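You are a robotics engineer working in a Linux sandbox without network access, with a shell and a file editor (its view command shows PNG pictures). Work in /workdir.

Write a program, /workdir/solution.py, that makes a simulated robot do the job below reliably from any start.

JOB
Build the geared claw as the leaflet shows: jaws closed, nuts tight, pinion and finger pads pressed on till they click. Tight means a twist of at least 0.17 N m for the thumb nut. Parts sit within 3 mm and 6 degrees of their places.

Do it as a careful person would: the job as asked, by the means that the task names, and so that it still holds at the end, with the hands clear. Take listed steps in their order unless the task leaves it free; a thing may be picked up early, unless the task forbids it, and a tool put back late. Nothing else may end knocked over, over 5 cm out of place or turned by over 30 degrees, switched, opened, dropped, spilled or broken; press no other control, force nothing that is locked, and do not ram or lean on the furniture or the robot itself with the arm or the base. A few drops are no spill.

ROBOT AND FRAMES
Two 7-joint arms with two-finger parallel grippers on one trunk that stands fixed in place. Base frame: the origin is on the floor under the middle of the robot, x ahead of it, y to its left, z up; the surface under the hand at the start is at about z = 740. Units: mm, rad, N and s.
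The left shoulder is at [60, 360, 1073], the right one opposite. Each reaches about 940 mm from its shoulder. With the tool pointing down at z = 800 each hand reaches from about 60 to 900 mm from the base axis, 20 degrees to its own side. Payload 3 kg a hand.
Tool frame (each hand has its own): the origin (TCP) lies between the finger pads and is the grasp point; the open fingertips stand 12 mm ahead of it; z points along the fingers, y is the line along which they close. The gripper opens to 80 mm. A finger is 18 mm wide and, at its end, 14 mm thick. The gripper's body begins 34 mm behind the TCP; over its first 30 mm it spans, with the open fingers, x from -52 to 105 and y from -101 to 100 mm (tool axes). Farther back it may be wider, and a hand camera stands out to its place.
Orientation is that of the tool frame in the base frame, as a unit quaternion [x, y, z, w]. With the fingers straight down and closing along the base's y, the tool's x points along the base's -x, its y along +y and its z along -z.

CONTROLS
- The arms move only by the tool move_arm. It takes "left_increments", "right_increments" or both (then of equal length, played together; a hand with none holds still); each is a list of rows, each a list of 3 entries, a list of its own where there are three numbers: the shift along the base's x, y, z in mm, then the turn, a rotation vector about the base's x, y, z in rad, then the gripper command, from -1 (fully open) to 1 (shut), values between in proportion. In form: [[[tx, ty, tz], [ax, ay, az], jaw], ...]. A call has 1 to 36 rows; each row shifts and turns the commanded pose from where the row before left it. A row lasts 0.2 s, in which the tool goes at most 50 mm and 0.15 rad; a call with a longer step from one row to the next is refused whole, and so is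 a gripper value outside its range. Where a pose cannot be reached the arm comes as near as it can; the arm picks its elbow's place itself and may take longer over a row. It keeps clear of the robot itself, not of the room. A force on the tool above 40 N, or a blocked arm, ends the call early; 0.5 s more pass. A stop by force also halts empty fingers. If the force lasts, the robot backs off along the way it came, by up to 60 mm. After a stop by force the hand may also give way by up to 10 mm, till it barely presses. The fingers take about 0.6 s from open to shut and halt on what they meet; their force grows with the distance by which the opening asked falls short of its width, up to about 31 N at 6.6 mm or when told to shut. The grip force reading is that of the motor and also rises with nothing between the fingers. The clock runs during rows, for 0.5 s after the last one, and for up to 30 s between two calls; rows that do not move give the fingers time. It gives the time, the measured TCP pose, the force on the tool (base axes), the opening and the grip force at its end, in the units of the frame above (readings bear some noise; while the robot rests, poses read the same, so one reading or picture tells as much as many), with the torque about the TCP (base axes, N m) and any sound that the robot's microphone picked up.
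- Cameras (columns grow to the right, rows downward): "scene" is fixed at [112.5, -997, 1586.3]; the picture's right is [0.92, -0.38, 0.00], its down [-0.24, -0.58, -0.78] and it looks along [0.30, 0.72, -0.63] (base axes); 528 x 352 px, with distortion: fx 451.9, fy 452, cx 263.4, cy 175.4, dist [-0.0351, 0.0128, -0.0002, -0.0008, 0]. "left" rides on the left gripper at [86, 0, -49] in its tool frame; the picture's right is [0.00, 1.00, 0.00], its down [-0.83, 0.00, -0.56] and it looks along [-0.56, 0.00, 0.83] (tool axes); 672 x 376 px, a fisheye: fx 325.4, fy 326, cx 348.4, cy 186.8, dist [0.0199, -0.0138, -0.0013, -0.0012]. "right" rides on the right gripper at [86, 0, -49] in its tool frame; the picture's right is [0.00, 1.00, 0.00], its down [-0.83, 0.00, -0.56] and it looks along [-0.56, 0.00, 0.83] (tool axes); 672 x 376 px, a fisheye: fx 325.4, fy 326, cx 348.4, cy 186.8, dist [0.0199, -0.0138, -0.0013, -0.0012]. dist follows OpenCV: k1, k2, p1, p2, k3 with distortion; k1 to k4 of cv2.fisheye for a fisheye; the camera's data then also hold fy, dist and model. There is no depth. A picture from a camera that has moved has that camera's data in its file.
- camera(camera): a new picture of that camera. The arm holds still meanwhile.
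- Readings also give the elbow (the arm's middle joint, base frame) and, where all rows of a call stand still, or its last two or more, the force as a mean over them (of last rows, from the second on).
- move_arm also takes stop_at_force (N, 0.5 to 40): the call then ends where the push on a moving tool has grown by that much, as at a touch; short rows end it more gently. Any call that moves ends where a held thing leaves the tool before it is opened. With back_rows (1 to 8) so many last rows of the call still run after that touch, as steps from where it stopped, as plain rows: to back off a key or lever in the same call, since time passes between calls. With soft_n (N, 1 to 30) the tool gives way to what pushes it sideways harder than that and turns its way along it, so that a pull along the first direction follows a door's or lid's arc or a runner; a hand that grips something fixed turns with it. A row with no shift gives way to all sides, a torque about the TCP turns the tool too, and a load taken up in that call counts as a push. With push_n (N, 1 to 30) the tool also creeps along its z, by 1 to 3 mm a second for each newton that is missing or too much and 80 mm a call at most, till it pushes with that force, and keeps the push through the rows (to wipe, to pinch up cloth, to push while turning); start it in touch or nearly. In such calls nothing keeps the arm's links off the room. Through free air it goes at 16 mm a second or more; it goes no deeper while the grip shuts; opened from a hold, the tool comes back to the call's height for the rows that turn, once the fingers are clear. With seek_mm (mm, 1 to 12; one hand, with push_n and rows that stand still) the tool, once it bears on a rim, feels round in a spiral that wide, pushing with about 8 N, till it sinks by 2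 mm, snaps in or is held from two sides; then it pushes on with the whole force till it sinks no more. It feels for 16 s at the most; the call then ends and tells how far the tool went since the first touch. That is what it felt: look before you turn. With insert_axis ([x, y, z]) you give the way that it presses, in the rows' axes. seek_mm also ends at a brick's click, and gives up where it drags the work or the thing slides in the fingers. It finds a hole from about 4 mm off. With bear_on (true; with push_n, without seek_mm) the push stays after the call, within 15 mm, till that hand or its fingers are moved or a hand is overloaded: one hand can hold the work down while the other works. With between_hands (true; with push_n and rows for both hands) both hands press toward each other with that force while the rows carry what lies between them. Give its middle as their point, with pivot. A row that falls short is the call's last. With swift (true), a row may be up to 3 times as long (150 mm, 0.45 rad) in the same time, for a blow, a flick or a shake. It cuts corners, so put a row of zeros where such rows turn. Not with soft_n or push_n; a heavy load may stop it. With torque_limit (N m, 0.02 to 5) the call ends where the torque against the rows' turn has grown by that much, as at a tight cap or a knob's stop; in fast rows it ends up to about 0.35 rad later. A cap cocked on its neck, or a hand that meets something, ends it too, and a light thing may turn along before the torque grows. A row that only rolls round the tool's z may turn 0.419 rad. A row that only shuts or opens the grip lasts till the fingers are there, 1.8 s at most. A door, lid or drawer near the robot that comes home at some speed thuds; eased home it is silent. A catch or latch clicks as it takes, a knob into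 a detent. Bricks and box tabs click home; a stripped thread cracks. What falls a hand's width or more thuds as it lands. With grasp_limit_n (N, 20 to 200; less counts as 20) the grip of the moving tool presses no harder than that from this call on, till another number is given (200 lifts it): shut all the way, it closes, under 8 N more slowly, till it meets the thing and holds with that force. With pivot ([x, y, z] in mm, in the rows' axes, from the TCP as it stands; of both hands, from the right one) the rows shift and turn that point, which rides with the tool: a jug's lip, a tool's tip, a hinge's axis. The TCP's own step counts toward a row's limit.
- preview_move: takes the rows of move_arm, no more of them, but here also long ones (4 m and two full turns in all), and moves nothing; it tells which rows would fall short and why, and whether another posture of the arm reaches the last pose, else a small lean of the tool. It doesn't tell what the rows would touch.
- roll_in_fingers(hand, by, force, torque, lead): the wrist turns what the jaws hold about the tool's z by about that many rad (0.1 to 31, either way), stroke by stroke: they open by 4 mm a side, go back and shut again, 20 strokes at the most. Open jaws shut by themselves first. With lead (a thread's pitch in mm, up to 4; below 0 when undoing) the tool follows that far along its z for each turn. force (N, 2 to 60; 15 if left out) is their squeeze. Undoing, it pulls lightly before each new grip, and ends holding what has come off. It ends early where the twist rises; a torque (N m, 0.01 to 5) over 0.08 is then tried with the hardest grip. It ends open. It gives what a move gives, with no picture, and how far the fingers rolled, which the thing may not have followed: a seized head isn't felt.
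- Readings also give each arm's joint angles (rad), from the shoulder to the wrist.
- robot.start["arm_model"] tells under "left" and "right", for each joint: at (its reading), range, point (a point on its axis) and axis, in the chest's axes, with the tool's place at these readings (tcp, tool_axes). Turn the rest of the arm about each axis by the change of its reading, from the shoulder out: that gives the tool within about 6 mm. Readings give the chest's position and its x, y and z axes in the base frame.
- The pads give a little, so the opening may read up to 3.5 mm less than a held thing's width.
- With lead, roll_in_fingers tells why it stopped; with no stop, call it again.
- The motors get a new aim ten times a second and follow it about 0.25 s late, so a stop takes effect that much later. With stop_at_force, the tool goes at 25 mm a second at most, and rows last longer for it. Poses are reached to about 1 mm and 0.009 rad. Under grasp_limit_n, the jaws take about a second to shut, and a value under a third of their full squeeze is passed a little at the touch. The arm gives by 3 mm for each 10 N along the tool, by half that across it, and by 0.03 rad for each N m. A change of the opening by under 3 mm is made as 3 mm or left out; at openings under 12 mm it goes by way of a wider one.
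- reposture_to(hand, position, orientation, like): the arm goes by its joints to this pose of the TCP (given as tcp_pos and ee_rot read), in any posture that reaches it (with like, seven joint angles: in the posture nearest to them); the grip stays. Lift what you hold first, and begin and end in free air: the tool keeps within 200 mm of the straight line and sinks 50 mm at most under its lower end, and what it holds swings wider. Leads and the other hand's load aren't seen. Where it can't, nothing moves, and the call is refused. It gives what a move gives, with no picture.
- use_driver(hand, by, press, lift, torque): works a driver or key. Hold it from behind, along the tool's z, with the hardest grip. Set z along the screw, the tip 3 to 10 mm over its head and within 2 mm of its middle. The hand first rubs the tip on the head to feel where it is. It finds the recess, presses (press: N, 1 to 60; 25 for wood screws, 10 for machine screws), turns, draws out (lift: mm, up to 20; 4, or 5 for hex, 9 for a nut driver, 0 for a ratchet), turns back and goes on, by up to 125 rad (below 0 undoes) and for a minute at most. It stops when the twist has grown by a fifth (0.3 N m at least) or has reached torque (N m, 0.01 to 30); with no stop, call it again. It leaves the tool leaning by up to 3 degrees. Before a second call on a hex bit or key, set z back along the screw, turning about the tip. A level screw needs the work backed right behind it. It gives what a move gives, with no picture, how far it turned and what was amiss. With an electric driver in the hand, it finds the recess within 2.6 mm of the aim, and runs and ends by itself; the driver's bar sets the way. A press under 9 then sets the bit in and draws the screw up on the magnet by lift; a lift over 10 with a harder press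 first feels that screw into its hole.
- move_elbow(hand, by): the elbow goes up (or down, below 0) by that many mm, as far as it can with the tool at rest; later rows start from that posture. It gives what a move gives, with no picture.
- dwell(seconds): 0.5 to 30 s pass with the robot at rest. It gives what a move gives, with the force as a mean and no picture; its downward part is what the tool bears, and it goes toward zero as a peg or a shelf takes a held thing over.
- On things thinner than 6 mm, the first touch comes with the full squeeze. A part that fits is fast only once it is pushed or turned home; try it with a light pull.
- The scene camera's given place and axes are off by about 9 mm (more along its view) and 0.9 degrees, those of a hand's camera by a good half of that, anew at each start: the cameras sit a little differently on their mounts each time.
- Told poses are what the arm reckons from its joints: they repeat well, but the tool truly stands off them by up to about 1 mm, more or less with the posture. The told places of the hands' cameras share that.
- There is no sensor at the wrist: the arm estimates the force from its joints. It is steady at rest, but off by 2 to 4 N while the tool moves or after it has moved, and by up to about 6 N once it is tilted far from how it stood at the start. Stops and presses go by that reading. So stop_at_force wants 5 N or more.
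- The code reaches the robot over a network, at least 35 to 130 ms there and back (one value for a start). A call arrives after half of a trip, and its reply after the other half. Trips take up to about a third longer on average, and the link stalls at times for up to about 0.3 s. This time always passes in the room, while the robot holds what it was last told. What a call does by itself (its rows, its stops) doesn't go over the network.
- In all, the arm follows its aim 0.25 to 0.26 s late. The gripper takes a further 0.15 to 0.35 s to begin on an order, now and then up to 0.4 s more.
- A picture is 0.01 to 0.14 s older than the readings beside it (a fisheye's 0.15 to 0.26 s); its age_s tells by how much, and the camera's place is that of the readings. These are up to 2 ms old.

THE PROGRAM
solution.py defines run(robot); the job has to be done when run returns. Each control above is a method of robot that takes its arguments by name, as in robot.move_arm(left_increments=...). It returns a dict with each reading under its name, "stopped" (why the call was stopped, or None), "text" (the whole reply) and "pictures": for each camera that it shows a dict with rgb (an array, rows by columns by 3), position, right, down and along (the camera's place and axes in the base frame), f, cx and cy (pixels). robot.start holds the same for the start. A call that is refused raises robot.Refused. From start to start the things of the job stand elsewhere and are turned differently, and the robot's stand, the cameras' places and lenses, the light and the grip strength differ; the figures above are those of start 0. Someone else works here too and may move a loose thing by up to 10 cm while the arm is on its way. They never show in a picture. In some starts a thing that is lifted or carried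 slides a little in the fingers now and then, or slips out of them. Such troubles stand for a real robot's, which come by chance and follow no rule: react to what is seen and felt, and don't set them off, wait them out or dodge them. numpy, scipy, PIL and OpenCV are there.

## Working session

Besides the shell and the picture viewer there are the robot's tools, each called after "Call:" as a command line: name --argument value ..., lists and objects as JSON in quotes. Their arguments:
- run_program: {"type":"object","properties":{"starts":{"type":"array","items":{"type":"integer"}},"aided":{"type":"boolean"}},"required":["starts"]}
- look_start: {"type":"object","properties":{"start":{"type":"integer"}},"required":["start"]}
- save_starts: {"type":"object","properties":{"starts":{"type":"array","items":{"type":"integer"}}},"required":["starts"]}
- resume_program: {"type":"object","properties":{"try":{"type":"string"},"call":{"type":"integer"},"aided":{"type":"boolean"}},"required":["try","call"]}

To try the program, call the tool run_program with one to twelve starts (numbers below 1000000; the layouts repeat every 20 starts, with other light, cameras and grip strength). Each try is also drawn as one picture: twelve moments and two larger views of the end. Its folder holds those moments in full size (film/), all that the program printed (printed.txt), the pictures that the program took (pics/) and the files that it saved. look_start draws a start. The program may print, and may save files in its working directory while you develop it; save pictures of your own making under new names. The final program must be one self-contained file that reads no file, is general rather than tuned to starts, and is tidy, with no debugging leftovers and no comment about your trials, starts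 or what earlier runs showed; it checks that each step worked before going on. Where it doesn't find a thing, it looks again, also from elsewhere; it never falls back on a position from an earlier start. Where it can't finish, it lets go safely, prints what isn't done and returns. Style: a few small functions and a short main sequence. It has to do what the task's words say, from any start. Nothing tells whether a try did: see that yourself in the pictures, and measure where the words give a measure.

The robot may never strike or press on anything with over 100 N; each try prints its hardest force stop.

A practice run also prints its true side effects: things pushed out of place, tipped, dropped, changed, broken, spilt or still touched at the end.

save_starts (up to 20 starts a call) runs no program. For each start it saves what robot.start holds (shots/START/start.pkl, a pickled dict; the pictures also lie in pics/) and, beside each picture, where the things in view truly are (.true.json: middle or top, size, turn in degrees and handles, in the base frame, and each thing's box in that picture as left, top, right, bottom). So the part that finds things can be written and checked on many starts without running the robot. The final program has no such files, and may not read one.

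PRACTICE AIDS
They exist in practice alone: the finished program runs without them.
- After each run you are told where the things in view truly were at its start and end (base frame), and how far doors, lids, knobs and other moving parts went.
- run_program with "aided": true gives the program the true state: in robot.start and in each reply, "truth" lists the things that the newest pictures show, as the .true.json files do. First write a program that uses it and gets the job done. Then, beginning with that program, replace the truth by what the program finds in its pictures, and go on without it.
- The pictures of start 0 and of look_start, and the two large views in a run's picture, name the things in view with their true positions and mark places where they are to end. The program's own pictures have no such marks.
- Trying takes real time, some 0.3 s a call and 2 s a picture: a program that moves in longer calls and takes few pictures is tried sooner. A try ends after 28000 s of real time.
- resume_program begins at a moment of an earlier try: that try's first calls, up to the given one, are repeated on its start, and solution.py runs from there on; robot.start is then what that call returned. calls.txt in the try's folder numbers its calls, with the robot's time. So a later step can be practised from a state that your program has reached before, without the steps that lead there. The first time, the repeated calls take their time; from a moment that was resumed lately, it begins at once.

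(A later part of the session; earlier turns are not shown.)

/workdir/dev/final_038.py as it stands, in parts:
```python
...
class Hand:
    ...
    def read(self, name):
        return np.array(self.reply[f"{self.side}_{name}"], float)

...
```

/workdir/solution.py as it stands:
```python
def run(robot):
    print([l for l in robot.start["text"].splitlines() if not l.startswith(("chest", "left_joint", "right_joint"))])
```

Call:
resume_program --try "039_start228" --call 317

```text
start 228: the program ran to its end; ended at 793 s after 0 calls; force stops 0; side effects: none; picture: runs/050_start228/film.png
truly, at the start (base frame, mm): micro servo middle [479.0, 133.0, 770.0], turned -138.0 degrees; bridge plate middle [405.0, -190.0, 765.0], turned -90.0 degrees; red jaw middle [546.0, 220.0, 771.0], turned -90.0 degrees; nylon spacer middle [680.0, 168.0, 745.0], turned -163.0 degrees; green jaw middle [546.0, -160.0, 771.0], turned -90.0 degrees; nylon spacer middle [552.0, 288.0, 759.0], turned 176.0 degrees; white pinion middle [590.0, -80.0, 764.0], turned -90.0 degrees; thumb nut middle [644.0, 55.0, 760.0], turned 129.0 degrees; finger pad middle [625.0, -24.0, 761.0], turned -26.0 degrees; thumb nut middle [321.0, 2.0, 750.0], turned -67.0 degrees; finger pad middle [453.0, 179.0, 761.0], turned 96.0 degrees; geared claw leaflet middle [823.0, -22.0, 873.0], turned -100.0 degrees; claw base middle [520.0, 30.0, 786.0], turned -90.0 degrees; claw project board middle [490.0, 30.0, 751.0], turned -90.0 degrees
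truly, at the end (base frame, mm): micro servo middle [581.0, 49.0, 778.0], turned -90.0 degrees; bridge plate middle [538.0, 30.0, 801.0], turned -90.0 degrees; red jaw middle [504.0, 53.0, 798.0], turned -89.0 degrees; nylon spacer middle [538.0, 54.0, 783.0], turned 135.0 degrees; green jaw middle [504.0, 6.0, 798.0], turned -91.0 degrees; nylon spacer middle [538.0, 6.0, 783.0], turned 175.0 degrees; white pinion middle [590.0, -80.0, 764.0], turned -90.0 degrees; thumb nut middle [643.0, 57.0, 760.0], turned 113.0 degrees; finger pad middle [625.0, -24.0, 761.0], turned -26.0 degrees; thumb nut middle [637.0, 31.0, 760.0], turned -114.0 degrees; finger pad middle [453.0, 179.0, 761.0], turned 96.0 degrees; claw base middle [519.0, 30.0, 786.0], turned -90.0 degrees; claw project board middle [490.0, 30.0, 751.0], turned -90.0 degrees; geared claw leaflet middle [823.0, -22.0, 873.0], turned -100.0 degrees
['clock: 793.3', 'left_tcp_pos: [453.5, 29.2, 811.4]', 'left_ee_rot: [-0.002, 1.0, -0.001, -0.002]', 'left_ft_force: [-1.0, 0.7, 0.4]', 'left_mean force: [-1.19, 0.61, 0.42]', 'left_wrist_torque: [-0.15, -0.08, 0.08]', 'left_grip_width: 23.2', 'left_grip_force: 0.1', 'left_elbow: [182.9, 204.8, 1333.1]', 'right_tcp_pos: [431.0, -439.3, 1249.9]', 'right_ee_rot: [-0.001, 1.0, -0.001, -0.001]', 'right_ft_force: [-0.5, -1.2, 1.1]', 'right_mean force: [-0.57, -1.27, 1.13]', 'right_wrist_torque: [0.2, -0.31, -0.06]', 'right_grip_width: 32.7', 'right_grip_force: 0.0', 'right_elbow: [-40.0, -392.1, 1382.0]', "left joints allow a turn about the tool's z of: [5.061, -2.094]", 'stops so far: 1, the hardest at 46 N']
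```

Call:
resume_program --try "039_start228" --call 324

```text
start 228: the program ran to its end; ended at 812 s after 0 calls; force stops 0; side effects: none; picture: runs/051_start228/film.png
truly, at the start (base frame, mm): micro servo middle [479.0, 133.0, 770.0], turned -138.0 degrees; bridge plate middle [405.0, -190.0, 765.0], turned -90.0 degrees; red jaw middle [546.0, 220.0, 771.0], turned -90.0 degrees; nylon spacer middle [680.0, 168.0, 745.0], turned -163.0 degrees; green jaw middle [546.0, -160.0, 771.0], turned -90.0 degrees; nylon spacer middle [552.0, 288.0, 759.0], turned 176.0 degrees; white pinion middle [590.0, -80.0, 764.0], turned -90.0 degrees; thumb nut middle [644.0, 55.0, 760.0], turned 129.0 degrees; finger pad middle [625.0, -24.0, 761.0], turned -26.0 degrees; thumb nut middle [321.0, 2.0, 750.0], turned -67.0 degrees; finger pad middle [453.0, 179.0, 761.0], turned 96.0 degrees; geared claw leaflet middle [823.0, -22.0, 873.0], turned -100.0 degrees; claw base middle [520.0, 30.0, 786.0], turned -90.0 degrees; claw project board middle [490.0, 30.0, 751.0], turned -90.0 degrees
truly, at the end (base frame, mm): micro servo middle [581.0, 49.0, 778.0], turned -90.0 degrees; bridge plate middle [538.0, 30.0, 801.0], turned -90.0 degrees; red jaw middle [504.0, 53.0, 798.0], turned -89.0 degrees; nylon spacer middle [538.0, 54.0, 783.0], turned 135.0 degrees; green jaw middle [504.0, 6.0, 798.0], turned -91.0 degrees; nylon spacer middle [538.0, 6.0, 783.0], turned 175.0 degrees; white pinion middle [590.0, -80.0, 764.0], turned -90.0 degrees; thumb nut middle [643.0, 57.0, 760.0], turned 113.0 degrees; finger pad middle [625.0, -24.0, 761.0], turned -26.0 degrees; thumb nut middle [637.0, 31.0, 760.0], turned -114.0 degrees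; finger pad middle [453.0, 179.0, 761.0], turned 96.0 degrees
['clock: 812.4', 'left_tcp_pos: [430.2, 439.9, 1249.5]', 'left_ee_rot: [0.0, 1.0, 0.0, 0.0]', 'left_ft_force: [-1.9, -0.1, 0.0]', 'left_mean force: [-1.9, 0.19, 0.28]', 'left_wrist_torque: [0.05, -0.08, 0.02]', 'left_grip_width: 80.2', 'left_grip_force: 0.1', 'left_elbow: [-37.1, 479.9, 1360.9]', 'right_tcp_pos: [431.0, -439.3, 1250.0]', 'right_ee_rot: [-0.001, 1.0, -0.001, -0.001]', 'right_ft_force: [-0.7, -0.7, 1.3]', 'right_mean force: [-0.77, -0.78, 1.38]', 'right_wrist_torque: [0.16, -0.15, 0.07]', 'right_grip_width: 32.7', 'right_grip_force: 0.2', 'right_elbow: [-40.0, -392.0, 1382.0]', "left joints allow a turn about the tool's z of: [4.712, -2.269]", 'stops so far: 1, the hardest at 46 N']
```

Call:
resume_program --try "039_start228" --call 333

```text
start 228: the program ran to its end; ended at 833 s after 0 calls; force stops 0; side effects: none; picture: runs/052_start228/film.png
truly, at the start (base frame, mm): micro servo middle [479.0, 133.0, 770.0], turned -138.0 degrees; bridge plate middle [405.0, -190.0, 765.0], turned -90.0 degrees; red jaw middle [546.0, 220.0, 771.0], turned -90.0 degrees; nylon spacer middle [680.0, 168.0, 745.0], turned -163.0 degrees; green jaw middle [546.0, -160.0, 771.0], turned -90.0 degrees; nylon spacer middle [552.0, 288.0, 759.0], turned 176.0 degrees; white pinion middle [590.0, -80.0, 764.0], turned -90.0 degrees; thumb nut middle [644.0, 55.0, 760.0], turned 129.0 degrees; finger pad middle [625.0, -24.0, 761.0], turned -26.0 degrees; thumb nut middle [321.0, 2.0, 750.0], turned -67.0 degrees; finger pad middle [453.0, 179.0, 761.0], turned 96.0 degrees; geared claw leaflet middle [823.0, -22.0, 873.0], turned -100.0 degrees; claw base middle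 [520.0, 30.0, 786.0], turned -90.0 degrees; claw project board middle [490.0, 30.0, 751.0], turned -90.0 degrees
truly, at the end (base frame, mm): micro servo middle [581.0, 49.0, 778.0], turned -90.0 degrees; bridge plate middle [538.0, 30.0, 801.0], turned -90.0 degrees; red jaw middle [504.0, 53.0, 798.0], turned -89.0 degrees; green jaw middle [504.0, 6.0, 798.0], turned -91.0 degrees; nylon spacer middle [538.0, 6.0, 783.0], turned 175.0 degrees; white pinion middle [590.0, -80.0, 764.0], turned -90.0 degrees; thumb nut middle [643.0, 57.0, 760.0], turned 113.0 degrees; finger pad middle [625.0, -24.0, 761.0], turned -26.0 degrees; thumb nut middle [637.0, 31.0, 760.0], turned -114.0 degrees; finger pad middle [453.0, 179.0, 761.0], turned 96.0 degrees; claw base middle [519.0, 30.0, 786.0], turned -90.0 degrees; claw project board middle [490.0, 30.0, 751.0], turned -90.0 degrees; geared claw leaflet middle [823.0, -22.0, 873.0], turned -100.0 degrees
['clock: 832.9', 'left_tcp_pos: [430.2, 439.7, 1249.6]', 'left_ee_rot: [0.0, 1.0, 0.001, 0.0]', 'left_ft_force: [-0.6, 1.1, 0.4]', 'left_wrist_torque: [-0.17, 0.08, -0.18]', 'left_grip_width: 80.2', 'left_grip_force: 0.0', 'left_elbow: [-36.9, 480.0, 1361.1]', 'right_tcp_pos: [590.8, -79.8, 775.8]', 'right_ee_rot: [-0.609, 0.793, -0.003, -0.003]', 'right_ft_force: [-0.3, -1.8, 1.6]', 'right_wrist_torque: [0.37, -0.03, 0.02]', 'right_grip_width: 22.8', 'right_grip_force: 0.0', 'right_elbow: [278.9, -231.0, 1278.0]', "right joints allow a turn about the tool's z of: [3.491, -3.491]", 'stops so far: 1, the hardest at 46 N']
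```

Call:
resume_program --try "039_start228" --call 334

```text
start 228: the program ran to its end; ended at 834 s after 0 calls; force stops 1, the hardest at 40 N; side effects: gc pinion is still touched; picture: runs/053_start228/film.png
truly, at the start (base frame, mm): micro servo middle [479.0, 133.0, 770.0], turned -138.0 degrees; bridge plate middle [405.0, -190.0, 765.0], turned -90.0 degrees; red jaw middle [546.0, 220.0, 771.0], turned -90.0 degrees; nylon spacer middle [680.0, 168.0, 745.0], turned -163.0 degrees; green jaw middle [546.0, -160.0, 771.0], turned -90.0 degrees; nylon spacer middle [552.0, 288.0, 759.0], turned 176.0 degrees; white pinion middle [590.0, -80.0, 764.0], turned -90.0 degrees; thumb nut middle [644.0, 55.0, 760.0], turned 129.0 degrees; finger pad middle [625.0, -24.0, 761.0], turned -26.0 degrees; thumb nut middle [321.0, 2.0, 750.0], turned -67.0 degrees; finger pad middle [453.0, 179.0, 761.0], turned 96.0 degrees; geared claw leaflet middle [823.0, -22.0, 873.0], turned -100.0 degrees; claw base middle [520.0, 30.0, 786.0], turned -90.0 degrees; claw project board middle [490.0, 30.0, 751.0], turned -90.0 degrees
truly, at the end (base frame, mm): micro servo middle [581.0, 49.0, 778.0], turned -90.0 degrees; bridge plate middle [538.0, 30.0, 801.0], turned -90.0 degrees; red jaw middle [504.0, 53.0, 798.0], turned -89.0 degrees; green jaw middle [504.0, 6.0, 798.0], turned -91.0 degrees; nylon spacer middle [538.0, 6.0, 783.0], turned 175.0 degrees; white pinion middle [590.0, -80.0, 764.0], turned -90.0 degrees; thumb nut middle [643.0, 57.0, 760.0], turned 113.0 degrees; finger pad middle [625.0, -24.0, 761.0], turned -26.0 degrees; thumb nut middle [637.0, 31.0, 760.0], turned -114.0 degrees; finger pad middle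 [453.0, 179.0, 761.0], turned 96.0 degrees; claw base middle [519.0, 30.0, 786.0], turned -90.0 degrees; claw project board middle [490.0, 30.0, 751.0], turned -90.0 degrees; geared claw leaflet middle [823.0, -22.0, 873.0], turned -100.0 degrees
['clock: 834.0', 'left_tcp_pos: [430.3, 439.7, 1249.6]', 'left_ee_rot: [0.0, 1.0, 0.001, 0.0]', 'left_ft_force: [-0.6, 1.2, 0.3]', 'left_mean force: [-0.58, 1.2, 0.3]', 'left_wrist_torque: [-0.2, 0.07, -0.2]', 'left_grip_width: 80.2', 'left_grip_force: 0.1', 'left_elbow: [-37.1, 479.9, 1360.9]', 'right_tcp_pos: [590.8, -79.9, 775.9]', 'right_ee_rot: [-0.609, 0.793, -0.003, -0.003]', 'right_ft_force: [0.3, -2.0, 1.9]', 'right_mean force: [-0.55, -1.97, 2.75]', 'right_wrist_torque: [0.29, -0.07, 0.15]', 'right_grip_width: 12.9', 'right_grip_force: 30.6', 'right_elbow: [279.0, -231.0, 1278.0]', "right joints allow a turn about the tool's z of: [3.491, -3.491]", 'stops so far: 2, the hardest at 46 N', 'stopped in row 1 (right hand): the force on the tool passed its limit at 40 N (the readings are from after the stop); the commanded pose is now the measured one']
```

Call:
resume_program --try "039_start228" --call 335

```text
start 228: the program ran to its end; ended at 837 s after 0 calls; force stops 1, the hardest at 40 N; side effects: gc pinion is still touched; picture: runs/054_start228/film.png
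truly, at the start (base frame, mm): micro servo middle [479.0, 133.0, 770.0], turned -138.0 degrees; bridge plate middle [405.0, -190.0, 765.0], turned -90.0 degrees; red jaw middle [546.0, 220.0, 771.0], turned -90.0 degrees; nylon spacer middle [680.0, 168.0, 745.0], turned -163.0 degrees; green jaw middle [546.0, -160.0, 771.0], turned -90.0 degrees; nylon spacer middle [552.0, 288.0, 759.0], turned 176.0 degrees; white pinion middle [590.0, -80.0, 764.0], turned -90.0 degrees; thumb nut middle [644.0, 55.0, 760.0], turned 129.0 degrees; finger pad middle [625.0, -24.0, 761.0], turned -26.0 degrees; thumb nut middle [321.0, 2.0, 750.0], turned -67.0 degrees; finger pad middle [453.0, 179.0, 761.0], turned 96.0 degrees; geared claw leaflet middle [823.0, -22.0, 873.0], turned -100.0 degrees; claw base middle [520.0, 30.0, 786.0], turned -90.0 degrees; claw project board middle [490.0, 30.0, 751.0], turned -90.0 degrees
truly, at the end (base frame, mm): micro servo middle [581.0, 49.0, 778.0], turned -90.0 degrees; bridge plate middle [538.0, 30.0, 801.0], turned -90.0 degrees; red jaw middle [504.0, 53.0, 798.0], turned -89.0 degrees; green jaw middle [504.0, 6.0, 798.0], turned -91.0 degrees; white pinion middle [590.0, -80.0, 854.0], turned -90.0 degrees; thumb nut middle [643.0, 57.0, 760.0], turned 113.0 degrees; finger pad middle [625.0, -24.0, 761.0], turned -26.0 degrees; thumb nut middle [637.0, 31.0, 760.0], turned -114.0 degrees; finger pad middle [453.0, 179.0, 761.0], turned 96.0 degrees; claw base middle [519.0, 30.0, 786.0], turned -90.0 degrees; claw project board middle [490.0, 30.0, 751.0], turned -90.0 degrees; geared claw leaflet middle [823.0, -22.0, 873.0], turned -100.0 degrees
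['clock: 836.8', 'left_tcp_pos: [430.3, 439.7, 1249.6]', 'left_ee_rot: [0.0, 1.0, 0.001, 0.0]', 'left_ft_force: [-0.5, 1.1, 0.3]', 'left_mean force: [-0.58, 0.99, 0.44]', 'left_wrist_torque: [-0.04, 0.05, -0.07]', 'left_grip_width: 80.2', 'left_grip_force: 0.1', 'left_elbow: [-37.1, 479.9, 1360.9]', 'right_tcp_pos: [590.4, -79.7, 866.0]', 'right_ee_rot: [-0.609, 0.793, -0.003, -0.003]', 'right_ft_force: [-0.8, -2.0, 1.1]', 'right_mean force: [-0.79, -2.01, 1.07]', 'right_wrist_torque: [0.15, -0.23, -0.18]', 'right_grip_width: 12.9', 'right_grip_force: 30.6', 'right_elbow: [242.0, -254.0, 1323.0]', "right joints allow a turn about the tool's z of: [3.491, -3.491]", 'stops so far: 2, the hardest at 46 N']
```

```bash
cd /workdir; cp dev/final_038.py solution.py; cmp solution.py runs/039_start237/solution.py && cmp solution.py runs/038_start218/solution.py && echo "identical to the tested version"; python -c "import ast;ast.parse(open('solution.py').read())"; grep -n -i "open(\|pickle\|truth\|debug\|trial\|inject\|imwrite\|np.load\|np.save" solution.py; grep -n "print(" solution.py; head -20 solution.py; cat runs/03[89]_start*/printed.txt | sort | uniq -c
```

```text
identical to the tested version
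1542:            print(f"{step.name}: {trouble}")
1667:        print("The claw is built.")
1670:        print(f"Not finished: {trouble}. Not fitted: {', '.join(missing) or 'nothing'}.")
"""Builds the geared claw: finds each part with the hand cameras, fits it, and checks that it sits.

Lengths are in mm and angles in degrees; poses are 4 x 4 matrices. A part's own frame has its
origin under its bore (or middle), z up, and the base's axes once the part is mounted.
"""
from contextlib import suppress
from dataclasses import dataclass
from functools import lru_cache
from itertools import chain, islice, product

import cv2
import numpy as np
from numpy.linalg import inv as inverse
from scipy.spatial.transform import Rotation

UP = np.array([0.0, 0.0, 1.0])


class Trouble(Exception):
    """A step did not work out."""
     20 The claw is built.
      5 left spacer: the spacer has moved
      1 left thumb nut: it has slipped out of the fingers
      1 left thumb nut: the thumb nut has moved
      1 pinion: it has slipped out of the fingers
      1 pinion: the pinion has moved
      1 red finger pad: it has slid too far in the fingers
      1 right spacer: it has slipped out of the fingers
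      2 right thumb nut: it has slipped out of the fingers
      1 right thumb nut: the thumb nut has moved
```

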